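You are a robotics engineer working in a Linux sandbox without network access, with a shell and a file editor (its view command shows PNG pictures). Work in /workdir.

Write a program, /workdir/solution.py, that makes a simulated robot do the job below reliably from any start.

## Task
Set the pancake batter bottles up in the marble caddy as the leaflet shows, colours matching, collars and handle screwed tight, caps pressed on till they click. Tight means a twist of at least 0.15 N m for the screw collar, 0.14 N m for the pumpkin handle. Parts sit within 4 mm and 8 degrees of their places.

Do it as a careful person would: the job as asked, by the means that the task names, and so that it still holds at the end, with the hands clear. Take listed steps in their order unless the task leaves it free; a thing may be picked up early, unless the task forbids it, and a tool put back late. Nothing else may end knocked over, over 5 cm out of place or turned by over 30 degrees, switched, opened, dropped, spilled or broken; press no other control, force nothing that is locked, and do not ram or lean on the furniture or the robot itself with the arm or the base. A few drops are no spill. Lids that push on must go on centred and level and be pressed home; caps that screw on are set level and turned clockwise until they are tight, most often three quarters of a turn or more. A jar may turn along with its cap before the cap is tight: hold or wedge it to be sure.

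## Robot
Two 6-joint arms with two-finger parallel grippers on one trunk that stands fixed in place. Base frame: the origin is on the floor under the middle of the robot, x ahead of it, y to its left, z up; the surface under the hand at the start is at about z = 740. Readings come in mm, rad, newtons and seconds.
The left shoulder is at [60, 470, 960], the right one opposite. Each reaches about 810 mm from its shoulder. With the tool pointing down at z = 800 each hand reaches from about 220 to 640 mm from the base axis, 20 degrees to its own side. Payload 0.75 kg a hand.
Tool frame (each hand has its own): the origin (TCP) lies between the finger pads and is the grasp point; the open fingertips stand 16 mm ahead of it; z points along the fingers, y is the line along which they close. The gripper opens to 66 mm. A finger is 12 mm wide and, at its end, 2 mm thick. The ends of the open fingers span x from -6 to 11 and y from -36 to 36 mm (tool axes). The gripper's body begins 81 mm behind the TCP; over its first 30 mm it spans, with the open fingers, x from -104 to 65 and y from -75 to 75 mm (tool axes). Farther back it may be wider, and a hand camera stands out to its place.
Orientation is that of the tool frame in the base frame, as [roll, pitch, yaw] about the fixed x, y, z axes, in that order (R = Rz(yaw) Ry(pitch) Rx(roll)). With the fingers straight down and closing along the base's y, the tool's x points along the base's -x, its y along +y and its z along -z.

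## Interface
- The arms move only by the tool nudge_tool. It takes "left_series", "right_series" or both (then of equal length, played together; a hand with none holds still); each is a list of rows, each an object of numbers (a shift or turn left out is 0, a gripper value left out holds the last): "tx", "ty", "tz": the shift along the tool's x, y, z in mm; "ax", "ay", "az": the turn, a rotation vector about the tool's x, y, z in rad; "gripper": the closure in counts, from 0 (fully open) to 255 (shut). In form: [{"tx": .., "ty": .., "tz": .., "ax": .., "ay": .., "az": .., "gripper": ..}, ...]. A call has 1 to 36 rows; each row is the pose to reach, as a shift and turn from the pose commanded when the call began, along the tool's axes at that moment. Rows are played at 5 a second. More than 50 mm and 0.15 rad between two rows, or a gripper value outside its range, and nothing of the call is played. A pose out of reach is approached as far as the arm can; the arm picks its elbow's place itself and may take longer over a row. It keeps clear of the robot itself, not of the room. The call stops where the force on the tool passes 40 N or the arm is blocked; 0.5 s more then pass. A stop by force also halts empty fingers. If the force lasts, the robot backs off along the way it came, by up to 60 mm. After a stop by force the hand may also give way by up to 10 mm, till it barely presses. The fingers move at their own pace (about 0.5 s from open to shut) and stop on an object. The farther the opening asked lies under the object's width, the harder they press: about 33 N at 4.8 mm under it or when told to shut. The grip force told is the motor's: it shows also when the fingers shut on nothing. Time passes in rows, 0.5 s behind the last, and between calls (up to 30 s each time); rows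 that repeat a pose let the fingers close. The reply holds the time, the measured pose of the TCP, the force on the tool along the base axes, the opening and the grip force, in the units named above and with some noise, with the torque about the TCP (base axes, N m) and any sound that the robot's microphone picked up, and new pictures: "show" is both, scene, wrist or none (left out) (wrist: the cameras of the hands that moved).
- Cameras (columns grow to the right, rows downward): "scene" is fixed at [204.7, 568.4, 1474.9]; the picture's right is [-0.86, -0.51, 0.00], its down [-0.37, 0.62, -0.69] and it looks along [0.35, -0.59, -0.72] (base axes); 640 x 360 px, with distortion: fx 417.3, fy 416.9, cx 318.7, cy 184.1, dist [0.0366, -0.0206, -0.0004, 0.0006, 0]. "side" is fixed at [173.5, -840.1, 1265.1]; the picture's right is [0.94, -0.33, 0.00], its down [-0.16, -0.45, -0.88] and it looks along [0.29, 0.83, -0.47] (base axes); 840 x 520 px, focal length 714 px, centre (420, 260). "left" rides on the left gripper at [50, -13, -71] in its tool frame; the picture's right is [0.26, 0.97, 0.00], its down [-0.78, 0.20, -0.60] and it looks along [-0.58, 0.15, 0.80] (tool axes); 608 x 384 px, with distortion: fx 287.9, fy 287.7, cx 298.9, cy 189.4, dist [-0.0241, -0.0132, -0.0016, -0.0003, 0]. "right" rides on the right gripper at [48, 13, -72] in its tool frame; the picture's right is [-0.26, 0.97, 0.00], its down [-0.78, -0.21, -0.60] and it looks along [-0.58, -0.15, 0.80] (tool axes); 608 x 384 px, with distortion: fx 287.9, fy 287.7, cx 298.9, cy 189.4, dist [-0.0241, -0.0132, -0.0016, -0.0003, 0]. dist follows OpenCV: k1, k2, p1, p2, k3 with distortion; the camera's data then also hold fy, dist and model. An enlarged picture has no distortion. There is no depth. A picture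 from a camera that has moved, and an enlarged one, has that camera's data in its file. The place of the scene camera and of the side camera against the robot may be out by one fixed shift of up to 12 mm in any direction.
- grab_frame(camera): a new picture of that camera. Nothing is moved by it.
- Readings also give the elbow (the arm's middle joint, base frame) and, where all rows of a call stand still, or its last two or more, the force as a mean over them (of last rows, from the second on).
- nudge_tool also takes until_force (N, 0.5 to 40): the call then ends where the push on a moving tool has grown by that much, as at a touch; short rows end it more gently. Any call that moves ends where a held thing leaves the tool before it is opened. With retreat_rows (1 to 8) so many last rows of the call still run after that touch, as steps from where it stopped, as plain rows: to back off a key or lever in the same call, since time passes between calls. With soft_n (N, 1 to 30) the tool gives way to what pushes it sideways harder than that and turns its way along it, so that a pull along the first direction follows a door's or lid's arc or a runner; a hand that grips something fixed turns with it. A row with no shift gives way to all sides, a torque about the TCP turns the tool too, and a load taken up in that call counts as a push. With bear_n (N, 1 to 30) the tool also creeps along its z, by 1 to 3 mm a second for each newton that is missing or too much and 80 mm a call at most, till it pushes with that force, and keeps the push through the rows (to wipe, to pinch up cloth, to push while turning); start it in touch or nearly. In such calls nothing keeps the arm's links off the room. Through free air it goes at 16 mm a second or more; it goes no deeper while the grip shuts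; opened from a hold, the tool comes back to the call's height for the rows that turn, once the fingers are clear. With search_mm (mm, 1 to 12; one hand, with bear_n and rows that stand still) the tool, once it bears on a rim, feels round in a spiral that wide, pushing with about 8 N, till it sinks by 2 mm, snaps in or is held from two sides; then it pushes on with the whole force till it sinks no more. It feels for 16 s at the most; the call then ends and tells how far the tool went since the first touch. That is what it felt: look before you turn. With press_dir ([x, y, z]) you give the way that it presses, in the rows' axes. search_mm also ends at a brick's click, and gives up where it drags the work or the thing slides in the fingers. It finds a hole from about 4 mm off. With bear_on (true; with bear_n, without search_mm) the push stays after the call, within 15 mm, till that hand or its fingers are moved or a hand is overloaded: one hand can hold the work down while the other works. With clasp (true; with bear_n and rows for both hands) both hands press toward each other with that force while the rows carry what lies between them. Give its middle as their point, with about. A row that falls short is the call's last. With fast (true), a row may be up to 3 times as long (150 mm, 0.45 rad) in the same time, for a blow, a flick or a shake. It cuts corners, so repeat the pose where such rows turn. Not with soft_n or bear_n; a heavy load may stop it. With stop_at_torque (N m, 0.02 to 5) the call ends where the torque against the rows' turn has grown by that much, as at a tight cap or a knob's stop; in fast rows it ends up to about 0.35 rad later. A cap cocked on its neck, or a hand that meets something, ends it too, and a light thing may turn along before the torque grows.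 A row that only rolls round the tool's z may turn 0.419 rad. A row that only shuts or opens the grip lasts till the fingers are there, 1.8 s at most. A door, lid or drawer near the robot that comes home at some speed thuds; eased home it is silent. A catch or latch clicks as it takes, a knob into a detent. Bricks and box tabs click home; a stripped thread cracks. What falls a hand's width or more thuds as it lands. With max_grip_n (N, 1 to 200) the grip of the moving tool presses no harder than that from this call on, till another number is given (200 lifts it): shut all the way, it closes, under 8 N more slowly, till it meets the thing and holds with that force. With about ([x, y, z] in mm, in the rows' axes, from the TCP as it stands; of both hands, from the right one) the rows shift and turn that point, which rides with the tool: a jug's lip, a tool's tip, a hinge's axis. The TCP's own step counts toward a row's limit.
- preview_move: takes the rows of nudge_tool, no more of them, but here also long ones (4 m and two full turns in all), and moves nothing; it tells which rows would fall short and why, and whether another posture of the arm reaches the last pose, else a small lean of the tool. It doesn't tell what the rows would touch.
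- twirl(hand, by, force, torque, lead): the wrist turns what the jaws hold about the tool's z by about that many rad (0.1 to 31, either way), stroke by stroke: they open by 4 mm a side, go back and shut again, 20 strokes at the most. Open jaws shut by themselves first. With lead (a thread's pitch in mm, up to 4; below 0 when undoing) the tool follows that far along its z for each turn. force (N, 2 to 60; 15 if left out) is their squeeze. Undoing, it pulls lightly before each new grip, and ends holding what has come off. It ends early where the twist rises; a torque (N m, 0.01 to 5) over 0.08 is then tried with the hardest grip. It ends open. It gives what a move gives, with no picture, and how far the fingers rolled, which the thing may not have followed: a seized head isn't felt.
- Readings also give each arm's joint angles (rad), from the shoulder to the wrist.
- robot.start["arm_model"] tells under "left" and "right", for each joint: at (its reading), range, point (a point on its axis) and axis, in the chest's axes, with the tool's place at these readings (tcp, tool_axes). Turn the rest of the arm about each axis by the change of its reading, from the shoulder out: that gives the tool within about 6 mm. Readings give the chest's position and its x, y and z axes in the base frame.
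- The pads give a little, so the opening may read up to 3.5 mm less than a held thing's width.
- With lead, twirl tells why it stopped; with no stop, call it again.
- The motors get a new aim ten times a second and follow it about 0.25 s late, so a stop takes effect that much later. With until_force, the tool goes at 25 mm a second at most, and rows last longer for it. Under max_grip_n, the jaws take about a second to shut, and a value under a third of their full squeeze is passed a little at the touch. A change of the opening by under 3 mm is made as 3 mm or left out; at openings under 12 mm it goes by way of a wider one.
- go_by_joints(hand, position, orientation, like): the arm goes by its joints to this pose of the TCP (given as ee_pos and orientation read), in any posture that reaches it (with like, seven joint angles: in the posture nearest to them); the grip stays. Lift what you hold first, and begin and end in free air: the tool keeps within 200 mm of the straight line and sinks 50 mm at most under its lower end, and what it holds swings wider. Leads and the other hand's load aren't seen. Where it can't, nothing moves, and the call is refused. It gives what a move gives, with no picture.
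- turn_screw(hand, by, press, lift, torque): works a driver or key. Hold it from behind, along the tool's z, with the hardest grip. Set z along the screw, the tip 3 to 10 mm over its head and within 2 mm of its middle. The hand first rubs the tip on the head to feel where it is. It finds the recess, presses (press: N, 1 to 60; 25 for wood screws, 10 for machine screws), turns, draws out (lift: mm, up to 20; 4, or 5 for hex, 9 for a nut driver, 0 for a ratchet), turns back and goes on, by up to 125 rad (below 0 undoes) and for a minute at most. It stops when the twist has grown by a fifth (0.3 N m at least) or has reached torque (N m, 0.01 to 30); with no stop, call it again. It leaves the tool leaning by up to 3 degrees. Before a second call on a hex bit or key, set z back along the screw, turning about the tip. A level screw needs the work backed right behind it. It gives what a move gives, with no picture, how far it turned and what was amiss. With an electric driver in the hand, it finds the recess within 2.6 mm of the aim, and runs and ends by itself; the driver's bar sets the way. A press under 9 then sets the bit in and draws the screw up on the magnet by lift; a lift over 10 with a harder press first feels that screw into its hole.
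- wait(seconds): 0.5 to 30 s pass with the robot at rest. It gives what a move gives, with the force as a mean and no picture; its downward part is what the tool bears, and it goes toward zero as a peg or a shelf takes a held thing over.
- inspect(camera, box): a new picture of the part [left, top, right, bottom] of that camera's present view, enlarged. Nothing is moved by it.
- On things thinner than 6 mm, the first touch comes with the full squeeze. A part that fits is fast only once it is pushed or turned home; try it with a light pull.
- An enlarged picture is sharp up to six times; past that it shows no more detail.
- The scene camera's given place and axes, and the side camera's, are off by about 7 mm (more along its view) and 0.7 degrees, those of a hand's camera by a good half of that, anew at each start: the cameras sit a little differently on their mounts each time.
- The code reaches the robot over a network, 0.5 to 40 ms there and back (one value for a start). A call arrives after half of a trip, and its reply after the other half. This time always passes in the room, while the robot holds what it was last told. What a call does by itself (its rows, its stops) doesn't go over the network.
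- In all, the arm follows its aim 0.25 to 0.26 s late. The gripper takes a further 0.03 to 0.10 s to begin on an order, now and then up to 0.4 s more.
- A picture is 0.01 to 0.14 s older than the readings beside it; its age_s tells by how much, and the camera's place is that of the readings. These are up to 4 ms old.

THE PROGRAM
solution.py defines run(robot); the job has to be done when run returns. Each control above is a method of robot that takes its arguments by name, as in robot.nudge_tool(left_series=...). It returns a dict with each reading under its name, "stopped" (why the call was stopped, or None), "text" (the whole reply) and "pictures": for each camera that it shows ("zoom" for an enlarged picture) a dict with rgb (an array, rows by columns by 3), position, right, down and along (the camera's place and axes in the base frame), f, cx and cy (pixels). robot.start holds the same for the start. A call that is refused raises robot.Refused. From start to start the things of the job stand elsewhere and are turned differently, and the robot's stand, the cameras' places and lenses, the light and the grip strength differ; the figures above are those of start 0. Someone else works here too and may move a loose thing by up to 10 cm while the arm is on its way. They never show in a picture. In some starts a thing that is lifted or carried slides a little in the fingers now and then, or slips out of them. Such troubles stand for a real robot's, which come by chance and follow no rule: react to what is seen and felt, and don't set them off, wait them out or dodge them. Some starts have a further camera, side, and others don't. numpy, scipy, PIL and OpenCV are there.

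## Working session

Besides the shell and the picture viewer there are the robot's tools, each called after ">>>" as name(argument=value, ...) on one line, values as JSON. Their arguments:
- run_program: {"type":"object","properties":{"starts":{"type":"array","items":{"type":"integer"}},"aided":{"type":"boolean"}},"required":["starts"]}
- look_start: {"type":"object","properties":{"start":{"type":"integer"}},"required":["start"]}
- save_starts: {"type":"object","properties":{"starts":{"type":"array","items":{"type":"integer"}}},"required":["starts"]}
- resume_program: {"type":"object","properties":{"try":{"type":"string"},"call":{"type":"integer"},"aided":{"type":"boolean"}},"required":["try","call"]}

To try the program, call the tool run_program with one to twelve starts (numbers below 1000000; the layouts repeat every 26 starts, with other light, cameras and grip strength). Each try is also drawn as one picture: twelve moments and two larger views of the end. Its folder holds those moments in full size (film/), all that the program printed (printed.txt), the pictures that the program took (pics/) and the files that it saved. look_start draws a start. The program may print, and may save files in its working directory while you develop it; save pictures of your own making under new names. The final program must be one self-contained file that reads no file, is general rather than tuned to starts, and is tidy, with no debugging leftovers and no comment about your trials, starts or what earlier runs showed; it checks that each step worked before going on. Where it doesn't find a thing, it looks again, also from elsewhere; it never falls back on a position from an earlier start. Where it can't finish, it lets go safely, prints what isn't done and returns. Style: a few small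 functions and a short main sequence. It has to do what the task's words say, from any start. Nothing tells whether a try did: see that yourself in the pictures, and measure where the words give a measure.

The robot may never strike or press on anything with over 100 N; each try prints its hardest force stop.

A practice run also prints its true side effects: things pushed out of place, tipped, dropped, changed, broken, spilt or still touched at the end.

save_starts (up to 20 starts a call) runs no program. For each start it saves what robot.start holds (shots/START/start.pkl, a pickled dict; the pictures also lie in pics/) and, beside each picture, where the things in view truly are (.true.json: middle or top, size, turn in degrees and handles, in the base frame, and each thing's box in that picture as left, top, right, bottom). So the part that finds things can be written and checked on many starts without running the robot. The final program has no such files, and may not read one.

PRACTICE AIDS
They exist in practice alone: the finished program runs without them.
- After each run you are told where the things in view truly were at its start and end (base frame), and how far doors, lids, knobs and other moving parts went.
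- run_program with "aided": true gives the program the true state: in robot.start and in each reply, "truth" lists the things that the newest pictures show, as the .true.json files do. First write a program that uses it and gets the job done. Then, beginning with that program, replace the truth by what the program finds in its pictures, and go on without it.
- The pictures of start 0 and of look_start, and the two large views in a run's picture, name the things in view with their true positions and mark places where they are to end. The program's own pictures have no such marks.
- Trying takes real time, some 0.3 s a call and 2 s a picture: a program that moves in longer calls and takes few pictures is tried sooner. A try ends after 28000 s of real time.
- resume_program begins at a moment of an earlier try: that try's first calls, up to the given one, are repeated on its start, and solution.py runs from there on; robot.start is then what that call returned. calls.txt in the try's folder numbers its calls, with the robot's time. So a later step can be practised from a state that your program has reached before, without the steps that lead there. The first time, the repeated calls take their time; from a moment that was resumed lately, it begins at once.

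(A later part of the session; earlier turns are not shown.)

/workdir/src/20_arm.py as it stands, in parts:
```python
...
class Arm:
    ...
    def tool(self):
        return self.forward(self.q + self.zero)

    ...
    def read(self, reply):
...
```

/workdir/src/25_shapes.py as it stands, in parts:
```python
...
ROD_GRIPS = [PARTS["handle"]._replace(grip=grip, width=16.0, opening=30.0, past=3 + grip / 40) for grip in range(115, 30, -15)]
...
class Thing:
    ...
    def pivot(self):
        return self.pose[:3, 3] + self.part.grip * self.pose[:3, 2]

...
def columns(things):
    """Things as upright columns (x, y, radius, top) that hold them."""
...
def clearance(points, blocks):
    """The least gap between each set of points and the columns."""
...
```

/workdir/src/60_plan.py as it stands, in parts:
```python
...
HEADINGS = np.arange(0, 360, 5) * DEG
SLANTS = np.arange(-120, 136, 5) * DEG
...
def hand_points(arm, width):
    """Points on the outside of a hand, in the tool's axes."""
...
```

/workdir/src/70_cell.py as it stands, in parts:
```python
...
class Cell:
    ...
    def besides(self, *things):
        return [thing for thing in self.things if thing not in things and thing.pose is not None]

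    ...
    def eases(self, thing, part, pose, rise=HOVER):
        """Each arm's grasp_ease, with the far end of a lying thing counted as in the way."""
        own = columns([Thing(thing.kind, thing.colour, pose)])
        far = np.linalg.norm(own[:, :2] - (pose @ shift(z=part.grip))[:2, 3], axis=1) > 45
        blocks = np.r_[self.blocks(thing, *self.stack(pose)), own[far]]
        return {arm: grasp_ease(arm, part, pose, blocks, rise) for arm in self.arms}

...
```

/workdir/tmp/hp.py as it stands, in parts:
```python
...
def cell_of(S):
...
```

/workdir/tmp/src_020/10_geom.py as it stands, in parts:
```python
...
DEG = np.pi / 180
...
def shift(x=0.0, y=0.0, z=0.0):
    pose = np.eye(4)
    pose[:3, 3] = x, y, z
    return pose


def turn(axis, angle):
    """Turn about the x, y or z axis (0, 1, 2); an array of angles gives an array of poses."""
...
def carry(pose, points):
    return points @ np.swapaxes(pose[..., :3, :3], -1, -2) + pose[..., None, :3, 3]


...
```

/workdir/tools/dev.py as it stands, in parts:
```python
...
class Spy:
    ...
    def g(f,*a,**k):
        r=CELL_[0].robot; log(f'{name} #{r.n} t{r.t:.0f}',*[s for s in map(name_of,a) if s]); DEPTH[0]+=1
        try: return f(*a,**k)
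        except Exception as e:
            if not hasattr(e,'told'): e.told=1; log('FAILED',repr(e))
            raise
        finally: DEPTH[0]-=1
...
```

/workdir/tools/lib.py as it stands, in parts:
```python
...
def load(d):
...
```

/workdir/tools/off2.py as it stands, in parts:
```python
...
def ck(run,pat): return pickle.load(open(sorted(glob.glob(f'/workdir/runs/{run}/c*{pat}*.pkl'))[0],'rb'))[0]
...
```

```bash
cd /workdir && for s in 7 24; do echo "=== $s"; sed -n '/set_up/,$p' runs/021_start$s/log.txt | cut -c1-190 | head -70; done
```

```text
=== 7
 set_up #13 t32 handle
  pick #13 t32 right handle [ -4.  -1. 160.]
   fit handle 0.76 pivot [-2.15 -2.99 -0.09] turn [ 1.01 -0.76  0.09]  v0017_handle
   settle 1 [-0.4  -0.28  1.1 ] [-0.2  0.3  0.1]
   settle 8 [-0.56 -0.03  1.04] [-0.1  0.4  0.1]
     grip [386.6  84.4 765.8] F [ 0.4  0.  -0.3] T [ 0.05  0.   -0.04] -0.05 w 40.3 32.7
  way [right ease 0.77 slant 45 h 10>40]
  seat #31 t93 right [545.  39. 782.]
   watch az 85 el 19 far 202
   watch az 121 el 17 far 248
   fit handle 0.87 pivot [ 2.71  0.35 -0.82] turn [ 1.37 -1.07  0.01] l [ 0.2 -1.2 -1.2] 0.86 n176 l [-0.1 -1.2 -1.7] 0.84 n267 v0037_handle
     -> off [ 4.56  2.98 -4.31] tilt [ 1.23 -0.55 -0.25]
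   watch az 115 el 19 far 202
   watch az 161 el 18 far 299
   fit handle 0.81 pivot [-0.61  0.71  1.14] turn [-0.17 -0.05  0.  ] l [ 0.6 -1.  -1.1] 0.86 n228 l [ 0.1 -0.3 -0.8] 0.85 n242 v0046_handle
     -> off [ 1.94 -0.9  28.81] tilt [-0.09 -0.19  0.03]
   settle 2 [ 0.01 -0.96 -2.95] [-0.   0.1  0.1]
   settle 0 [ 0.01 -0.96  1.05] [-0.   0.1  0.1]
   watch az 97 el 28 far 304
   fit handle 0.81 pivot [0.23 0.03 0.08] turn [ 0.05 -0.26  0.  ] l [ 0.2 -0.3 -0.7] 0.84 n233 l [-0.5 -0.5 -1.1] 0.86 n237 v0053_handle
     -> off [-0.31 -0.7  13.82] tilt [-0.07 -0.11  0.13]
   settle 0 [-0.31 -0.7  -0.18] [-0.1 -0.1  0.1]
     lower [544.1  37.  781.1] F [-1.7 -2.2 -0.4] T [ 0.13 -0.04  0.03] -0.04 w 40.3 33.6
   watch az 161 el 18 far 301
   fit handle 0.80 pivot [-0.65 -0.02 -0.37] turn [ 0.54 -0.8   0.  ] l [-0.5 -0.7 -1.5] 0.88 n226 l [ 0.1 -0.6 -0.9] 0.83 n223 v0065_handle
     -> off [ 0.3  -0.3  -1.32] tilt [-0.23 -0.19 -0.05]
  let_go #65 t154 right handle
  check #68 t157 right handle [545.  39. 782.] 42.00
   watch az 97 el 29 far 305
   fit handle 0.80 pivot [ 0.16  0.29 -1.88] turn [-0.23 -0.04  0.  ] l [ 0.1 -0.6 -0.9] 0.85 n220 l [-0.3 -0.5 -0.9] 0.88 n225 v0073_handle
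     -> off [ 0.27 -0.31 -1.88] tilt [-0.23 -0.04  0.  ]
  screw #74 t170 handle
   stroke left 35.0 [320.  70.]
   fit handle 0.67 pivot [-1.52  0.97 -0.77] turn [-0.14  0.75  0.01]  v0078_handle
   settle 1 [ 0.37 -0.81 -1.69] [-0.5  0.5  0.1]
   settle 3 [0.36 0.16 0.42] [-0.4  0.2  0.1]
     stroke [544.4  42.8 941.9] F [-2.7  0.  -0.2] T [-0.06 -0.03  0.06] 0.05 w 40.0 33.2
     stroke [544.5  42.9 944. ] F [-1.3  0.   0.4] T [0.03 0.18 0.06] 0.18 w 40.0 32.4
     stroke [544.7  43.5 943.4] F [-4.1  2.9 -1.4] T [-0.06 -0.2   0.06] -0.07 w 40.3 33.2
     stroke [544.3  42.  943.8] F [-0.9 -1.  -0.5] T [-0.07  0.2   0.11] 0.26 w 40.0 32.8
     stroke [544.4  42.1 943.2] F [-1.5  1.  -0.3] T [-0.05  0.12  0.09] 0.18 w 40.0 32.7
     stroke [544.3  43.6 942.1] F [-3.3  1.   0.6] T [-0.07  0.    0.04] 0.05 w 40.0 32.4
     stroke [544.7  43.6 941.1] F [-3.2  2.5 -0.5] T [ 0.04 -0.26  0.05] -0.13 w 40.3 33.8
     stroke [544.6  42.6 942.5] F [-3.   1.9 -0.1] T [-0.07  0.    0.09] 0.10 w 40.3 32.9
     stroke [544.6  42.5 941.5] F [-2.5  0.9 -0.3] T [-0.07  0.02  0.06] 0.08 w 40.0 32.7
     stroke [544.2  43.2 941.1] F [-1.4  0.7  0.6] T [0.01 0.18 0.07] 0.19 w 40.0 32.7
     stroke [544.4  42.9 940.9] F [-3.7  1.9 -0.8] T [-0.06  0.14  0.07] 0.17 w 40.3 32.8
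     stroke [544.3  42.7 940. ] F [-1.5  0.5 -0.4] T [-0.12  0.07  0.05] 0.11 w 40.0 33.4
     stroke [544.8  42.9 939.1] F [-4.2  2.7  0.1] T [-0.02 -0.15  0.08] -0.02 w 40.0 32.9
     stroke [544.5  43.2 939.9] F [-3.6  2.4  0.7] T [-0.08 -0.01  0.09] 0.09 w 40.0 33.2
     stroke [544.5  41.8 939.2] F [-1.2  0.   1. ] T [-0.13  0.25  0.1 ] 0.29 w 40.0 33.0
      ! 115 nudge_tool stopped in row 6 (left hand): the torque grew by the amount asked; the commanded pose is now the measured one []
     stroke [542.   41.3 938.7] F [ 0.1  0.5 -2.4] T [-0.22  0.07 -0.24] -0.09 w 40.3 32.8
     stroke [541.5  40.1 934.2] F [ 3.7 -4.   0.8] T [ 0.3  -0.07  0.3 ] 0.08 w 40.3 32.5
   let_go #117 t300 left handle
  watch az -85 el 19 far 252
  check #121 t308 left handle [545.  39. 782.] 35.00
   watch az -120 el 17 far 301
   fit handle 0.86 pivot [-0.05 -0.05  1.09] turn [-0.36  0.01  0.  ] r [ 0.8  1.2 -1.7] 0.88 n178 r [ 1.3  1.6 -1.7] 0.86 n192 v0126_handle
     -> off [-0.06 -1.   -5.91] tilt [-0.36  0.01  0.  ]
 withdraw #127 t318
 == saved c0130_end t 323 cpu 41
=== 24
 set_up #13 t32 handle
  relay #13 t32 handle
   pick #13 t32 left handle [ -6.   5. 122.]
    fit handle 0.72 pivot [-0.76  0.9  -0.29] turn [0.33 0.21 0.37]  v0017_handle
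    settle 3 [-0.16 -0.76  2.14] [-0.1  0.3  0.1]
       ! 29 nudge_tool stopped in row 4 (left hand): the force on the tool passed its limit at 40 N (the readings are from after the stop); the commanded pose is now the measured one []
    FAILED Failed('the left arm was stopped: stopped in row 4 (left hand): the force on the tool passed its limit at 40 N (the readings are from after the stop); the commanded pose is now th
 withdraw #29 t88
 look_again #32 t95
  fit caddy 0.92 pivot [ 0.15 -0.11  0.51] turn [-0.   -0.    0.03] 
  fit purple bottle 0.75 pivot [-0.04 -0.16 -0.02] turn [ 0.   -0.    2.61] 
  fit green bottle 0.86 pivot [-0.06 -0.16  0.05] turn [ 0.   -0.    0.11] 
  fit orange bottle 0.87 pivot [ 0.46 -0.69 -0.13] turn [-0.   -0.   -0.72] 
  fit purple collar 0.94 pivot [-0.   -0.06  0.19] turn [-0. -0.  0.] 
  fit green collar 0.95 pivot [-0.09  0.06  0.31] turn [ 0.  0. -0.] 
  fit orange collar 0.94 pivot [0.02 0.08 0.2 ] turn [ 0. -0. -0.] 
  fit purple cap 0.75 pivot [ 0.09 -0.1  -0.2 ] turn [-0.  0.  0.] 
  fit green cap 0.85 pivot [ 0.09 -0.33  0.03] turn [ 0. -0.  0.] 
  fit orange cap 0.89 pivot [ 0.1  -0.15  0.08] turn [ 0. -0.  0.] 
  fit block 0.88 pivot [ 4.06 -0.7  -0.35] turn [-0.  -0.  -0.1] 
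  fit handle 0.39 pivot [ 2.35  1.49 -1.39] turn [ 1.73  0.75 -1.86] 
  fit nozzle 0.63 pivot [-0.03 -0.05  0.01] turn [ 0. -0.  0.] 
  fit nozzle 0.65 pivot [ 0.28 -0.71 -0.55] turn [ 0. -0.  0.] 
  fit nozzle 0.57 pivot [ 0.01 -0.1  -0.28] turn [ 0. -0.  0.] 
  found handle [835. 269. 747.] lean 85 score 0.66
 set_up #45 t129 handle
  relay #45 t129 handle
   FAILED Failed('no way to bring the handle to its place')
 withdraw #45 t129
 look_again #49 t152
  fit caddy 0.91 pivot [-0.09  0.09  0.17] turn [-0.   -0.    0.03] 
  fit purple bottle 0.79 pivot [-0.08 -0.33  0.37] turn [ 0.   -0.    0.22] 
  fit green bottle 0.84 pivot [-0.04  0.11  0.06] turn [ 0.   -0.   -0.12] 
  fit orange bottle 0.84 pivot [-0.53  0.59  0.56] turn [-0.   -0.    0.75] 
  fit purple collar 0.93 pivot [ 0.03 -0.09  0.2 ] turn [-0. -0.  0.] 
  fit green collar 0.95 pivot [-0.32 -0.17  0.13] turn [-0.  0.  0.] 
  fit orange collar 0.89 pivot [-0.18 -0.02  0.32] turn [-0.  0. -0.]   v0062_collar
  fit purple cap 0.58 pivot [-0.62  0.31 -0.25] turn [-0. -0.  0.]  v0062_cap
  fit green cap 0.86 pivot [-0.12  0.23 -0.14] turn [-0. -0.  0.] 
  fit orange cap 0.92 pivot [-0.    0.16  0.2 ] turn [ 0. -0. -0.] 
  fit block 0.89 pivot [ 0.32  0.08 -0.32] turn [ 0.   -0.    0.38] 
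  fit handle 0.68 pivot [-0.12 -0.13 -0.08] turn [ 0.17 -0.34 -1.88] 
  fit nozzle 0.67 pivot [ 0.12 -0.01 -0.31] turn [ 0.  0. -0.] 
  fit nozzle 0.55 pivot [-0.53  0.3   0.31] turn [-0. -0. -0.] 
  fit nozzle 0.54 pivot [ 0.56 -0.12  0.12] turn [ 0.  0. -0.] 
 set_up #62 t185 handle
  relay #62 t185 handle
   FAILED Failed('no way to bring the handle to its place')
 withdraw #62 t185
 look_again #66 t205
  fit caddy 0.92 pivot [-0.03 -0.09  0.04] turn [-0.   -0.   -0.02] 
  fit purple bottle 0.77 pivot [ 0.26  0.15 -0.44] turn [-0.  -0.  -1.2] 
  fit green bottle 0.84 pivot [ 0.12 -0.19 -0.01] turn [-0.   -0.    0.16] 
  fit orange bottle 0.87 pivot [ 0.1  -0.19 -0.14] turn [-0.   -0.   -0.18] 
  fit purple collar 0.94 pivot [-0.04 -0.08 -0.33] turn [-0. -0.  0.] 
  fit green collar 0.95 pivot [ 0.07 -0.02  0.18] turn [ 0.  0. -0.] 
  fit orange collar 0.92 pivot [-0.07 -0.06  0.09] turn [ 0.  0. -0.]    v0079_collar
  fit purple cap 0.75 pivot [ 0.32 -0.23  0.09] turn [-0. -0. -0.]    v0079_cap
  fit green cap 0.83 pivot [ 0.12  0.02 -0.35] turn [-0. -0.  0.] 
  fit orange cap 0.91 pivot [-0.16 -0.12  0.11] turn [ 0. -0.  0.] 
  fit block 0.87 pivot [-0.15 -0.01  0.33] turn [-0.   -0.   -0.26] 
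  fit handle 0.64 pivot [-0.03  0.08  0.05] turn [-0.24  0.46  1.94] 
  fit nozzle 0.61 pivot [-0.28  0.2   0.56] turn [ 0. -0. -0.] 
  fit nozzle 0.68 pivot [ 0.1   0.02 -0.47] turn [-0. -0. -0.] 
  fit nozzle 0.53 pivot [-0.67  0.15 -0.23] turn [-0. -0.  0.] 
 set_up #79 t238 handle
  relay #79 t238 handle
   FAILED Failed('no way to bring the handle to its place')
 Traceback (most recent call last):
  File "solution.py", line 1539, in _
```

```bash
cd /workdir && awk '/^(2[0-9]) nudge/{p=1} /^30 /{p=0} p' runs/021_start24/texts.txt | grep -E "^[0-9]+ |left_ee_pos|left_force|left_joint|out of reach|left_grip|left_orient" | cut -c1-230; head -22 runs/021_start24/log.txt | cut -c1-150; ls runs/021_start24 runs/021_start24/film; python3 -c "
import json,glob
for t in json.load(open('shots/24/pics/000_scene.true.json')):
    if any(k in t['name'] for k in('handle','rest','block','wood')): print(t)"
```

```text
20 nudge_tool {'left_series': 2} 
left_ee_pos: [772.4, 383.3, 781.6]
left_orientation: [-2.403, -0.312, -1.476]
left_force: [0.2, 0.0, 1.8]
left_grip_width: 30.0
left_joint angles: [0.094, 1.14, 0.0, 0.803, 0.243, 0.424, 1.698]
21 nudge_tool {'left_series': 2} 
left_ee_pos: [770.7, 383.1, 780.3]
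left_orientation: [-2.415, -0.311, -1.475]
left_force: [-1.7, -0.3, 0.5]
left_grip_width: 30.0
left_joint angles: [0.094, 1.14, 0.0, 0.803, 0.239, 0.436, 1.7]
22 nudge_tool {'left_series': 5} 
left_ee_pos: [778.7, 383.0, 783.2]
left_orientation: [-2.379, -0.32, -1.482]
left_force: [-7.1, -0.1, 9.4]
left_grip_width: 30.0
left_joint angles: [0.094, 1.159, 0.0, 0.771, 0.248, 0.412, 1.698]
23 nudge_tool {'left_series': 4} 
left_ee_pos: [779.5, 382.6, 784.3]
left_orientation: [-2.367, -0.321, -1.485]
left_force: [-1.3, 0.5, 14.7]
left_grip_width: 30.0
left_joint angles: [0.094, 1.155, 0.0, 0.778, 0.257, 0.396, 1.686]
24 nudge_tool {'left_series': 4} 
left_ee_pos: [779.4, 382.4, 784.3]
left_orientation: [-2.366, -0.319, -1.489]
left_force: [3.8, -0.6, 17.0]
left_grip_width: 30.0
left_joint angles: [0.094, 1.155, 0.0, 0.78, 0.258, 0.396, 1.682]
25 nudge_tool {'left_series': 4} 
left_ee_pos: [778.6, 382.7, 783.7]
left_orientation: [-2.37, -0.319, -1.485]
left_force: [7.0, -0.4, 20.9]
left_grip_width: 30.0
left_joint angles: [0.094, 1.154, 0.0, 0.782, 0.257, 0.4, 1.684]
26 nudge_tool {'left_series': 4} 
left_ee_pos: [778.0, 382.3, 783.4]
left_orientation: [-2.372, -0.31, -1.488]
left_force: [7.0, -0.8, 25.5]
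left_grip_width: 30.0
left_joint angles: [0.096, 1.154, 0.0, 0.782, 0.243, 0.403, 1.689]
27 nudge_tool {'left_series': 4} 
left_ee_pos: [777.7, 382.4, 783.3]
left_orientation: [-2.374, -0.316, -1.487]
left_force: [9.1, -1.7, 28.2]
left_grip_width: 30.0
left_joint angles: [0.094, 1.154, 0.0, 0.784, 0.253, 0.403, 1.684]
28 nudge_tool {'left_series': 4} 
left_ee_pos: [777.5, 382.8, 783.1]
left_orientation: [-2.377, -0.323, -1.484]
left_force: [8.8, -2.0, 35.6]
left_grip_width: 30.0
left_joint angles: [0.093, 1.152, 0.0, 0.787, 0.264, 0.403, 1.681]
29 nudge_tool {'left_series': 4} 
left_ee_pos: [776.9, 383.0, 783.7]
left_orientation: [-2.376, -0.321, -1.482]
left_force: [-1.8, 0.6, 0.8]
left_grip_width: 30.0
left_joint angles: [0.094, 1.148, 0.0, 0.794, 0.257, 0.4, 1.688]
 zero [-1.12  0.13 -0.17  3.26 -1.05 -2.87] [-0.8   0.02 -0.47  2.34 -0.24  0.21] stand [-1.16  2.47 -0.32  0.19  0.09  0.  ] clutter 535
 caddy [544.  91. 740.] lean 0 score 0.92
 purple bottle [508. 421. 740.] lean 0 score 0.71
 green bottle [479. 320. 740.] lean 0 score 0.85
 orange bottle [397.  94. 740.] lean 0 score 0.86
 purple collar [ 450. -201.  740.] lean 0 score 0.95
 green collar [ 593. -166.  740.] lean 0 score 0.95
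 orange collar [345.  -4. 740.] lean 0 score 0.92
 purple cap [288.  18. 740.] lean 0 score 0.76
 green cap [ 519. -299.  740.] lean 0 score 0.84
 orange cap [ 433. -144.  740.] lean 0 score 0.90
 block [655. 391. 740.] lean 0 score 0.87
 handle [828. 266. 747.] lean 84 score 0.70
 nozzle [454. -74. 740.] lean 0 score 0.63
 nozzle [ 399. -270.  740.] lean 0 score 0.65
 nozzle [651. -67. 740.] lean 0 score 0.52
 == saved c0013_handle_None t 32 cpu 39
 set_up #13 t32 handle
  relay #13 t32 handle
   pick #13 t32 left handle [ -6.   5. 122.]
    fit handle 0.72 pivot [-0.76  0.9  -0.29] turn [0.33 0.21 0.37]  v0017_handle
    settle 3 [-0.16 -0.76  2.14] [-0.1  0.3  0.1]
runs/021_start24:
c0013_handle_None.key
c0013_handle_None.pkl
c0079_end.key
c0079_end.pkl
calls.txt
film
film.png
log.txt
pics
printed.txt
solution.py
survey0013.dat
survey0045.dat
survey0062.dat
survey0079.dat
texts.txt
v0017_handle.dat
v0017_handle.jpg
v0062_cap.dat
v0062_cap.jpg
v0062_collar.dat
v0062_collar.jpg
v0079_cap.dat
v0079_cap.jpg
v0079_collar.dat
v0079_collar.jpg

runs/021_start24/film:
00_0s.png
01_13s.png
02_32s.png
03_72s.png
04_83s.png
05_95s.png
06_115s.png
07_146s.png
08_163s.png
09_181s.png
10_225s.png
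11_238s.pngTraceback (most recent call last):
  File "<string>", line 4, in <module>
    if any(k in t['name'] for k in('handle','rest','block','wood')): print(t)
       ~~~^^^^^^^^^^^^^^^^^^^^^^^^^^^^^^^^^^^^^^^^^^^^^^^^^^^^^^^^^
  File "<string>", line 4, in <genexpr>
    if any(k in t['name'] for k in('handle','rest','block','wood')): print(t)
                ~^^^^^^^^
TypeError: string indices must be integers, not 'str'
```

```bash
cd /workdir && cat > tmp/t24.py <<'E'
exec(open('/workdir/tools/off2.py').read())
c=ck('021_start24','handle'); a=c.arms[0]
for j in ([0.094, 1.14, 0.803, 0.239, 0.436, 1.7],[0.094, 1.159, 0.771, 0.248, 0.412, 1.698],[0.094, 1.154, 0.782, 0.257, 0.4, 1.684]):
    a.q=np.array(j)*[-1,1,1,-1,1,-1]; hp=hand_points(a,30); P=carry(a.tool,hp)
    print(a.tool[:3,3],a.tool[:3,2],a.tool[:3,1])
    for t in c.besides():
        d=np.array([clearance(p[None,None],columns([t]))[0] for p in P])
        if d.min()<25: print('  ',t,d.min().round(1),hp[d.argmin()],P[d.argmin()])
    d=np.array([clearance(p[None,None],c.clutter)[0] for p in P]); print('   clutter',d.min(),hp[d.argmin()])
h=[t for t in c.things if t.kind=='handle'][0]; print(h.pose, h.pose@[0,0,115,1], h.pose@[0,0,152,1])
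import json
d=json.load(open('shots/24/pics/000_scene.true.json')); print(type(d), list(d)[:5])
for t in d['things'] if 'things' in d else d.values():
    if any(k in str(t) for k in('handle','rest','block','wood')): print(t)
E
python3 tmp/t24.py
```

```text
[772.47 373.92 780.29] [ 0.69 -0.15 -0.71] [-0.72 -0.26 -0.65]
   block 0.7 [-28.  75. -81.] [660.3  393.61 780.73]
   handle -1.5 [-3. 17. 16.] [771.13 370.01 757.12]
   clutter 28.3975917038631 [-104.   22.  -81.]
[780.26 373.14 783.61] [ 0.72 -0.15 -0.68] [-0.69 -0.27 -0.67]
   block -0.2 [-28.  75. -81.] [668.04 392.16 779.84]
   handle -7.3 [-3. 17. 16.] [779.78 369.01 760.44]
   clutter 30.748091717101083 [-104.   22.  -81.]
[780.13 372.92 784.38] [ 0.72 -0.15 -0.67] [-0.69 -0.26 -0.68]
   block -0.1 [-28.  75. -81.] [668.01 392.4  779.85]
   handle -6.6 [-3. 17. 16.] [779.79 368.83 761.2 ]
   clutter 30.82560845451728 [-104.   22.  -81.]
[[ -0.02  -0.91  -0.41 827.87]
 [  0.1   -0.41   0.91 266.33]
 [ -1.    -0.02   0.1  746.65]
 [  0.     0.     0.     1.  ]] [780.28 370.43 757.79   1.  ] [764.97 403.92 761.37   1.  ]
<class 'dict'> ['time_s', 'things']
{'name': 'pumpkin handle', 'centre': [787.0, 344.0, 755.0], 'size': [42.0, 42.0, 175.0], 'yaw': -153.0, 'tilt': 85, 'foot_top_z': [720.0, 790.0], 'box': [96, 166, 141, 232]}
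```

View /workdir/runs/021_start24/film/03_72s.png

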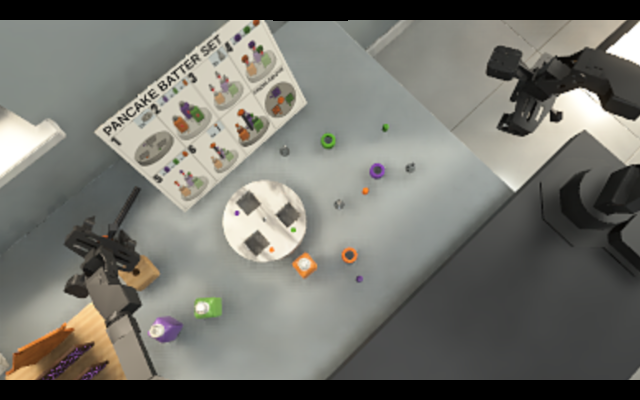

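```bash
cd /workdir && cat tmp/hp.py | head -30; cat tmp/hs.sh; sed -n 1,60p tools/lib.py
```

```text
exec(open('/workdir/tools/lib.py').read())
def cell_of(S):
    arms,things,blocks=layout(S); r=R(); r.start=pickle.load(open(f'/workdir/shots/{S}/start.pkl','rb')); c=Cell(r); c.clutter=blocks
    for t in c.things:
        o=[o for o in things if (o.kind,o.colour)==(t.kind,t.colour)][0]; things.remove(o); t.pose=o.pose
    n=0
    for t in c.things:
        if t.kind in('caddy','handle','block'): continue
        col=t.colour or COLOURS[n]; n+=t.colour is None
        t.seat=shift(*POCKETS[col],t.part.home); t.pose=c.caddy.pose@t.seat
    return c
nm=lambda w:f'[{w.arm.name[0]} {w.ease:.2f} s{np.degrees(w.slant):.0f} h{np.degrees(w.heading):.0f}>{np.degrees(w.end_heading):.0f}]'
if __name__=='__main__':
  for S in range(26):
    c=cell_of(S); h=[t for t in c.things if t.kind=='handle'][0]; place=c.caddy.pose@shift(z=42); t0=time.time()
    starts,ends=c.eases(h,h.pose),c.eases(h,place,25); t1=time.time()-t0
    side=c.eases(h,shift(-130,0,17)@place,25); e2={a:np.minimum(ends[a],side[a]) for a in ends}
    w=best_transfer(h,starts,e2); h.part=HANDLE_ROD; rod=c.eases(h,h.pose); h.part=PARTS['handle']
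    print(S,nm(w),nm(best_transfer(h,starts,ends)),'pumpkin',[round(starts[a].max(),2) for a in c.arms],'rod',[round(rod[a].max(),2) for a in c.arms],'end45',[round(e2[a][33].max(),2) for a in c.arms],round(t1,2))
for s in $@; do echo -n "$s: "; awk '/set_up.*handle/{on=1} on && /way|pick|watch|stroke [lr]|FAIL|NEAR|LIMIT/' tmp/fake$s/log.txt | sed 's/.*pick.*\[\(.*\)\]/g(\1)/; s/.*way //; s/ease //; s/slant /s/; s/watch az//; s/ el /\//; s/far.*//; s/  */ /g' | tr -d '\n'; echo; done
import pickle,sys,glob,time,os
exec(''.join(open(f).read() for f in sorted(glob.glob('/workdir/src/[1-9]*.py'))))
np.set_printoptions(precision=2, suppress=True, linewidth=170)
class R: pass
def load(d):
    start,log,z=pickle.load(open(d+'/log.pkl','rb')); r=R(); r.start=start
    arms=[Arm(r,'left'),Arm(r,'right')]; views=[]
    for rep in [start]+log:
        for a in arms: a.read(rep)
        views+=[View(a,rep['pictures'][a.name],arms) for a in arms]
    zs=[View(a,p,arms) for a,p in zip(arms,z)]
    if os.path.exists(d+'/cal.pkl'):
        for a,(zz,m) in zip(arms,pickle.load(open(d+'/cal.pkl','rb'))): a.zero,a.mount=zz,m
        for v in views+zs: v.place()
    truth={}
    for rep in [start]+log:
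        for t in rep['truth']: truth[(t['name'],tuple(t['centre']))]=t
    return arms,views,zs,list(truth.values())

def draw(view,things,others=(),off=(0,0),gamma=0.8,up=1):
    im=cv2.resize((255*(view.rgb/255.)**gamma).astype(np.uint8),None,fx=up,fy=up,interpolation=cv2.INTER_CUBIC)
    for t in things:
        p,n,_=outline(t,view,[o for o in (*things,*others) if o is not t])
        for u in (view.project(p)+.5)*up-.5: cv2.circle(im,tuple((u*16).astype(int)),10,(255,0,0),-1,cv2.LINE_AA,4)
    return im
def mont(ims,cols,f='tmp/m.png'):
    ims=list(ims)+[ims[0]*0]*(-len(ims)%cols)
    cv2.imwrite(f,np.vstack([np.hstack(ims[i:i+cols]) for i in range(0,len(ims),cols)])[...,::-1])
KIND={'batter bottle':'bottle','piping nozzle':'nozzle','screw collar':'collar','nozzle cap':'cap','pumpkin handle':'handle','marble caddy':'caddy','handle rest':'rest'}
import json
def layout(s):
    T={}
    fs=sorted(glob.glob(f'/workdir/shots/{s}/pics/*.true.json'),key=lambda f:-sum(t['name'] in KIND for t in json.load(open(f))['things']))
    for f in fs:
        for t in json.load(open(f))['things']: T[(t['name'],tuple(t['centre']))]=t
    things=[]; cols={k:['orange','green','purple'] for k in('bottle','collar','cap')}; blocks=[]
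    c=[t for t in T.values() if t['name']=='marble caddy'][0]['centre']
    for t in T.values():
        k=KIND.get(t['name'])
        if k in(None,'rest'): continue
        P=shift(*t['centre'][:2],740)@turn(2,0 if k=='caddy' else t['yaw']*DEG)
        if k=='handle': P=shift(*t['centre'])@turn(2,(t['yaw']-90)*DEG)@turn(1,t['tilt']*DEG)@shift(z=-87.5)
        things.append(Thing(k,cols[k].pop(0) if k in cols else None,P))
    things.append(Thing('block',None,shift(c[0]+110+35*(s==8),c[1]+300+40*(s==8),740)))
    L=[t for t in T.values() if t['name']=='leaflet' and abs(t['centre'][1]-c[1])<200]
    P=shift(*L[0]['centre'][:2])@turn(2,(L[0]['yaw']+90)*DEG) if L else shift(c[0]+248,c[1]-38)
    for y in np.linspace(-200,200,21):
        for h in np.linspace(20,265,10): blocks.append((*carry(P,np.array([[-96+h*.57,y,0]]))[0,:2],14,740+h))
    for x in np.arange(-110,130,27):
        for y in np.arange(470,620,27): blocks.append((c[0]+x,c[1]+y,15,845 if x>-70 else 785))
    r=R(); r.start=pickle.load(open(f'/workdir/shots/{s}/start.pkl','rb'))
    return [Arm(r,'left'),Arm(r,'right')],things,np.array(blocks)
```

```bash
cd /workdir && cat > tmp/skew.py <<'E'
__name__='x'; exec(open('/workdir/tmp/hp.py').read())
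SK=[0]
def grasp(part, heading, slant):
    return shift(z=part.grip) @ turn(2,heading)@turn(0,SK[0])@turn(1,np.pi-slant) @ shift(x=-2, z=part.past - 16)
for S in (1,5,8,14,20,22,24,9,16,6,18):
    c=cell_of(S); h=[t for t in c.things if t.kind=='handle'][0]; out=[]
    for name,part,sk in [(f'P{k}',h.part._replace(past=6,opening=52),k) for k in(0,-20,20,-35,35)]+[(f'R{g.grip}',g,0) for g in ROD_GRIPS]:
        SK[0]=sk*DEG; t=c.eases(h,part,h.pose); a=max(t,key=lambda a:t[a].max()); i,j=np.unravel_index(t[a].argmax(),t[a].shape)
        T=h.pose@grasp(part,HEADINGS[j],SLANTS[i]); out.append(f'{name} {t[a].max():.1f} r{np.degrees(np.arcsin(T[2,1])):.0f}')
    print(S,h.pivot.round(),h.pose[:2,3].round(),*out,sep=' | ')
E
python3 tmp/skew.py
```

```text
1 | [779. 366. 761.] | [676. 477.] | P0 -0.4 r-30 | P-20 -0.3 r17 | P20 -0.9 r-35 | P-35 -0.4 r5 | P35 -0.8 r-17 | R115 0.1 r-20 | R100 -0.0 r-10 | R85 0.1 r0 | R70 0.3 r5 | R55 0.4 r10 | R40 0.4 r0
5 | [737. 364. 761.] | [756. 515.] | P0 -0.1 r-30 | P-20 0.0 r-25 | P20 0.0 r25 | P-35 -0.2 r28 | P35 -0.1 r-28 | R115 0.2 r-30 | R100 0.2 r30 | R85 0.2 r30 | R70 -0.1 r-30 | R55 -0.4 r-30 | R40 -0.7 r-30
8 | [721. 240. 761.] | [745. 390.] | P0 -0.4 r-35 | P-20 0.1 r26 | P20 0.1 r-26 | P-35 0.3 r21 | P35 0.3 r-25 | R115 -0.1 r-40 | R100 -0.6 r40 | R85 -0.7 r-35 | R70 -0.7 r-30 | R55 -0.7 r-30 | R40 -0.7 r-30
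14 | [708. 308. 761.] | [823. 209.] | P0 0.5 r0 | P-20 0.5 r21 | P20 0.4 r2 | P-35 0.4 r21 | P35 -0.2 r-1 | R115 0.1 r-25 | R100 0.1 r-20 | R85 -0.5 r-20 | R70 -9.0 r0 | R55 -9.0 r0 | R40 -9.0 r0
20 | [735. 266. 761.] | [617. 170.] | P0 -0.4 r25 | P-20 -0.5 r12 | P20 -0.4 r-26 | P-35 0.1 r9 | P35 -0.1 r-21 | R115 0.1 r20 | R100 -0.0 r-15 | R85 0.2 r-15 | R70 0.3 r15 | R55 0.4 r15 | R40 0.3 r15
22 | [694. 287. 761.] | [805. 390.] | P0 -0.2 r30 | P-20 0.1 r26 | P20 0.0 r-26 | P-35 0.4 r25 | P35 0.4 r-25 | R115 0.4 r25 | R100 0.4 r25 | R85 0.2 r25 | R70 -0.2 r25 | R55 -0.9 r30 | R40 -1.6 r35
24 | [758. 402. 761.] | [827. 266.] | P0 0.1 r25 | P-20 0.0 r-16 | P20 -0.1 r16 | P-35 0.2 r1 | P35 0.1 r11 | R115 -0.4 r35 | R100 -0.6 r-45 | R85 -9.0 r0 | R70 -9.0 r0 | R55 -9.0 r0 | R40 -9.0 r0
9 | [587. 391. 761.] | [558. 241.] | P0 -0.0 r-25 | P-20 0.1 r26 | P20 0.1 r-21 | P-35 0.3 r21 | P35 0.4 r-25 | R115 1.0 r5 | R100 1.1 r0 | R85 1.1 r0 | R70 1.1 r0 | R55 1.1 r0 | R40 1.1 r0
16 | [474. 200. 761.] | [516. 346.] | P0 0.1 r30 | P-20 0.7 r12 | P20 0.6 r-12 | P-35 0.6 r17 | P35 0.9 r-1 | R115 1.1 r0 | R100 1.1 r0 | R85 1.1 r0 | R70 1.1 r0 | R55 1.1 r0 | R40 1.1 r0
6 | [576. 315. 761.] | [487. 438.] | P0 1.0 r5 | P-20 1.1 r1 | P20 1.1 r3 | P-35 0.9 r2 | P35 0.7 r14 | R115 1.1 r0 | R100 1.1 r0 | R85 1.1 r0 | R70 1.1 r0 | R55 1.1 r0 | R40 1.1 r0
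18 | [371. 234. 761.] | [482. 338.] | P0 1.1 r0 | P-20 1.1 r1 | P20 1.1 r-1 | P-35 1.1 r2 | P35 1.1 r2 | R115 1.1 r0 | R100 1.1 r0 | R85 1.1 r0 | R70 1.1 r0 | R55 1.1 r0 | R40 1.1 r0
```

```bash
cd /workdir && python3 tmp/body.py 2>&1 | cut -c1-170 | head -50; python3 - <<'E'
import pickle
s=pickle.load(open('/workdir/shots/0/start.pkl','rb')); print(s['arm_model']['left']['range'])
E
```

```text
HIT 020_start1/t 1217 right [622. -53. 775.] [ 0.24  0.85 -0.46] pt [-104.   22. -135.] [ 520. -115.  899.] 340  the shoulder)
HIT 020_start11/ 479  right [280. -97. 814.] [ 0.74 -0.12 -0.66] pt [ 52.   5. -90.] [181. -73. 834.] 1 e robot's body
HIT 020_start11/ 483  right [280. -98. 770.] [ 0.74 -0.12 -0.66] pt [  35.  -22. -130.] [157. -98. 829.] -11 e robot's body
HIT 020_start6/t 1006 left [235.  96. 795.] [-0.03  0.05 -1.  ] pt [-21. -46. -39.] [185.  94. 835.] 5 e robot's body
HIT 020_start6/t 1065 right [243.  18. 804.] [ 0.13  0.16 -0.98] pt [ 31.  50. -50.] [180.  -2. 843.] 3 e robot's body
HIT 021_start0/t 15 n left [317. 228. 826.] [ 0.63 -0.   -0.78] pt [-104.   22.  -81.] [185. 207. 824.] 5 e robot's body
HIT 021_start0/t 96 n left [315. 228. 827.] [ 0.63 -0.01 -0.78] pt [-104.   22.  -81.] [183. 206. 825.] 3 e robot's body
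HIT 021_start1/t 36 n left [287.  96. 827.] [ 0.46  0.45 -0.77] pt [-104.  -22.  -81.] [176.  22. 823.] -4 e robot's body
HIT 021_start1/t 39 n left [287.  98. 824.] [ 0.45  0.46 -0.76] pt [-104.  -22.  -81.] [176.  24. 819.] -4 e robot's body
HIT 021_start1/t 77 n left [294.  90. 824.] [ 0.46  0.47 -0.75] pt [-104.  -22.  -81.] [184.  13. 817.] 4 e robot's body
HIT 021_start8/t 227  right [214. -89. 829.] [-0.15  0.37 -0.92] pt [12. 38.  5.] [175. -82. 833.] -5 e robot's body
free -9.202429223260651 020_start11/ right [  28.  -75. -103.] [ 171. -154.  816.]
free -7.662233961178771 020_start11/ right [  28.  -75. -103.] [ 172. -118.  832.]
free -5.439583654170406 021_start8/t right [12. 38.  5.] [175. -82. 833.]
free -4.151542209345507 021_start1/t left [-104.  -22.  -81.] [176.  22. 822.]
free -3.4036351705897516 020_start6/t right [ 31.  50. -50.] [177.  -6. 833.]
free -2.4427388460439943 020_start6/t right [ 31.  50. -50.] [178.  -6. 833.]
free -1.3759730235422012 020_start1/t right [  35.  -22. -130.] [ 174. -169.  839.]
free -0.23410228055490734 019_start2/t right [ 63.   5. -80.] [ 180. -158.  831.]
free 0.02365425664370946 020_start6/t right [ 27.  52. -39.] [180.   3. 835.]
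free 0.30027877019097104 021_start1/t left [-104.  -22.  -81.] [180.  24. 817.]
free 0.315653043090947 020_start9/t left [  28.  -75. -103.] [ 180. -107.  831.]
free 0.5771970584801807 020_start11/ right [ 52.   5. -90.] [181. -73. 834.]
[[-3.05433, 3.05433], [-1.81514, 1.22173], [0.0, 0.0], [0.03491, 3.10669], [-3.05433, 3.05433], [-1.8326, 2.19911], [-3.05433, 3.05433]]
```

```bash
cd /workdir && for s in 0 1 8; do echo "=== $s"; sed -n '/set_up/,$p' runs/021_start$s/log.txt | grep -v "^  fit\|stroke \[" | cut -c1-170 | head -42; done
```

```text
=== 0
 set_up #13 t33 handle
  pick #13 t33 left handle [ -4.  -0. 160.]
   fit handle 0.73 pivot [ 0.49 -0.45 -1.01] turn [ 0.74 -2.08 -0.12]  v0017_handle
   settle 7 [-0.12 -1.13 49.19] [-1.4  2.1  0.1]
   settle 10 [-0.69  0.76 63.36] [-1.   1.9 -0.5]
     grip [320.7 239.  827.6] F [ 0.4 -1.  -0.2] T [ 0.01 -0.03  0.  ] -0.01 w 0.0 26.2
   FAILED Failed('the fingers missed the handle')
 withdraw #37 t88
 look_again #40 t97
 set_up #53 t131 handle
  pick #53 t131 left handle [ -4.  -0. 160.]
   fit handle 0.76 pivot [ 0.23 -0.21 -0.67] turn [-0.98 -2.64  0.23]  v0057_handle
   settle 8 [ 0.49 -1.22 49.81] [ 1.   2.6 -0. ]
   settle 10 [ 0.06 -1.47 62.34] [0.9 3.3 0.3]
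     grip [321.8 236.9 827.4] F [-0.8  0.7 -0.2] T [0.   0.01 0.03] 0.03 w 0.0 25.7
   FAILED Failed('the fingers missed the handle')
 withdraw #78 t162
 look_again #81 t171
 set_up #94 t205 handle
  pick #94 t205 left handle [ -4.  -0. 160.]
   fit handle 0.74 pivot [ 0.11 -0.03 -0.09] turn [ 0.09 -2.69 -0.11]  v0098_handle
   settle 9 [-0.33 -0.41 51.65] [-0.2  2.2 -0.2]
   settle 7 [ 0.2   0.32 66.99] [-0.4  1.7 -0.3]
     grip [320.8 239.5 830.8] F [-0.3  0.1 -0.1] T [0.04 0.01 0.  ] -0.03 w 0.0 25.2
   FAILED Failed('the fingers missed the handle')
 withdraw #117 t233
 look_again #120 t242
 set_up #133 t276 handle
  pick #133 t276 left handle [ -4.  -0. 160.]
   fit handle 0.73 pivot [ 0.47 -0.36 -0.92] turn [ 0.43 -1.99 -0.06]  v0137_handle
   settle 8 [ 0.17 -0.2  51.99] [-0.5  1.6  0.2]
   settle 7 [-0.78  0.33 65.73] [-0.7  1.5 -0.1]
     grip [319.9 240.2 829.5] F [0.8 0.4 0.2] T [0.01 0.03 0.01] 0.00 w 0.0 24.0
   FAILED Failed('the fingers missed the handle')
 Traceback (most recent call last):
  File "solution.py", line 1539, in _
    f(robot)
    ~^^^^^^^
  File "solution.py", line 1402, in run
    do_step(cell, kind, colour)
    ~~~~~~~^^^^^^^^^^^^^^^^^^^^
  File "solution.py", line 1465, in <lambda>
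=== 1
 set_up #13 t32 handle
  relay #13 t32 handle
   pick #13 t32 left handle [-11.   1.  51.]
    fit handle 0.34 pivot [5.16 2.23 0.11] turn [-0.77  1.77 -2.68]  v0017_handle
    settle 2 [-0.87 -0.05  0.97] [-0.1  0.2 -0.4]
    settle 4 [ 0.19  0.53 -1.05] [ 0.  -0.6 -0.2]
      grip [715.3 435.6 763.5] F [4.7 0.1 1.5] T [ 0.05  0.13 -0.05] 0.01 w 14.8 23.8
   way [left ease 0.22 slant 120 h 355>10]
   set_down #27 t82 left [397. 207. 748.]
    fit handle 0.55 pivot [ 0.83 -1.39 -1.24] turn [ 0.28  0.41 -0.  ]  v0030_handle
    settle 1 [-0.24  1.17  0.68] [ 0.2 -0.1  0.4]
    let_go #32 t92 left handle
  pick #35 t95 left handle [ -4.   1. 160.]
   fit handle 0.75 pivot [ 6.58 -3.62 -1.66] turn [ 0.62 -0.36  1.42]  v0038_handle
   settle 8 [-0.73  0.97 43.45] [-1.4 -0.3 -2.6]
   settle 10 [ 0.27  1.27 56.94] [-1.8 -0.7 -3.1]
     grip [292.7  92.1 822.3] F [ 1.9 -1.8  1.1] T [-0.12  0.2   0.21] 0.18 w 0.0 19.3
   FAILED Failed('the fingers missed the handle')
 withdraw #59 t119
 look_again #62 t126
 set_up #75 t159 handle
  pick #75 t159 left handle [ -4.   1. 160.]
   fit handle 0.76 pivot [-0.15 -0.66 -1.17] turn [ 1.3  -1.27 -0.11]  v0079_handle
   settle 10 [ 0.2   0.96 40.97] [-1.   1.2 -0.5]
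   settle 10 [ 1.09  1.65 50.45] [-2.3  2.4 -0.6]
     grip [293.8  92.1 815.4] F [ 0.3 -1.7 -0.3] T [-0.01  0.01  0.05] 0.05 w 0.0 18.7
   FAILED Failed('the fingers missed the handle')
 withdraw #102 t190
 look_again #105 t197
  found nozzle [259. -83. 738.] lean 0 score 0.42
 set_up #118 t229 handle
  pick #118 t229 left handle [ -4.   1. 160.]
   fit handle 0.75 pivot [-0.14  0.43 -0.46] turn [ 1.22 -1.18 -0.33]  v0122_handle
   settle 7 [-1.   -0.07 44.17] [-1.6  1.2  0.1]
   settle 10 [-0.    1.21 56.65] [-1.8  1.1 -0.6]
     grip [292.7  91.5 820.5] F [ 1.3 -1.9 -0.2] T [-0.11  0.04  0.08] 0.12 w 0.0 17.6
   FAILED Failed('the fingers missed the handle')
 withdraw #142 t265
 look_again #145 t272
 set_up #158 t305 handle
  pick #158 t305 left handle [ -4.   1. 160.]
   fit handle 0.76 pivot [-0.06  0.39 -0.54] turn [ 1.21 -0.85 -0.53]  v0162_handle
=== 8
 set_up #13 t32 handle
  relay #13 t32 handle
   pick #13 t32 left handle [ -8.  -6. 116.]
    fit handle 0.69 pivot [-0.65 -1.82 -0.71] turn [-2.05  1.03 -1.05]  v0017_handle
    settle 1 [-0.54  0.84  2.7 ] [0.4 0.4 0.5]
    settle 4 [-0.02  0.31  0.35] [-0.2  0.4  0.3]
      grip [719.7 272.4 765.7] F [-0.2 -0.4  0.3] T [0.11 0.02 0.07] -0.01 w 14.8 33.0
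   way [left ease -0.01 slant -75 h 215>180]
   set_down #26 t84 left [138. 150. 748.]
    fit handle 0.29 pivot [ 3.92  1.73 -7.26] turn [1.32 4.84 0.14]  v0030_handle
    settle 10 [ 2.46 -2.13  2.69] [ 0.6  1.1 -0.5]
    let_go #41 t108 left handle
  pick #44 t111 left handle [ -3.  -2. 160.]
   fit handle 0.55 pivot [-6.73  6.31 -0.02] turn [-0.41 -0.45 -1.84]  v0048_handle
   settle 0 [-0.3   0.36  0.59] [ 0.2 -0.  -0.3]
   settle 1 [-0.1   0.03  0.77] [-0.1 -0.5  0.1]
     grip [285.3 154.1 765. ] F [-0.2 -0.9  2.2] T [ 0.01 -0.03  0.03] 0.04 w 40.0 33.3
  way [left ease 0.92 slant 45 h 35>275]
  seat #55 t138 left [535. -12. 782.]
   watch az -110 el 18 far 202
   watch az -171 el 19 far 253
   fit handle 0.28 pivot [ 0.05  1.03 -4.37] turn [ 8.11 12.84 -0.88] r [-0.   0.5 -1.7] 0.86 n270 r [-3.   0.3  0.2] 0.83 n207 v0061_handle
     -> off [-36.97  25.6   -2.79] tilt [ 8.74 13.63 -1.15]
   watch az -121 el 18 far 202
   watch az -171 el 18 far 301
   fit handle 0.22 pivot [-1.22  1.23  3.21] turn [ 3.53  8.61 -0.22] r [ 0.1  0.3 -1.2] 0.84 n209 r [-1.9  0.   0.1] 0.84 n225 v0070_handle
   FAILED Failed('the handle is not to be seen')
 withdraw #70 t175
  set_down #72 t181 left [183.  43. 748.]
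   fit handle 0.41 pivot [ 1.91  3.75 -1.54] turn [-0.61  0.89  0.  ]  v0076_handle
   settle 2 [ 1.42 -1.33  0.01] [ 0.2 -0.1  0.4]
   let_go #79 t195 left handle
 look_again #84 t203
 set_up #97 t237 handle
  pick #97 t237 left handle [ -3.  -3. 160.]
   fit handle 0.76 pivot [-0.52  0.8  -0.01] turn [-0.41  1.43 -0.02]  v0101_handle
   settle 1 [-0.29  0.25  1.37] [ 0.2 -0.5 -0.9]
   settle 2 [-0.27  0.8   0.97] [-0.  -0.1 -0.3]
     grip [299.2 150.7 766.4] F [ 0.9 -0.5  1.7] T [ 0.03 -0.01 -0.03] -0.01 w 40.2 33.1
  way [left ease 0.92 slant 45 h 40>275]
  seat #110 t269 left [535. -12. 782.]
   watch az -151 el 18 far 198
```

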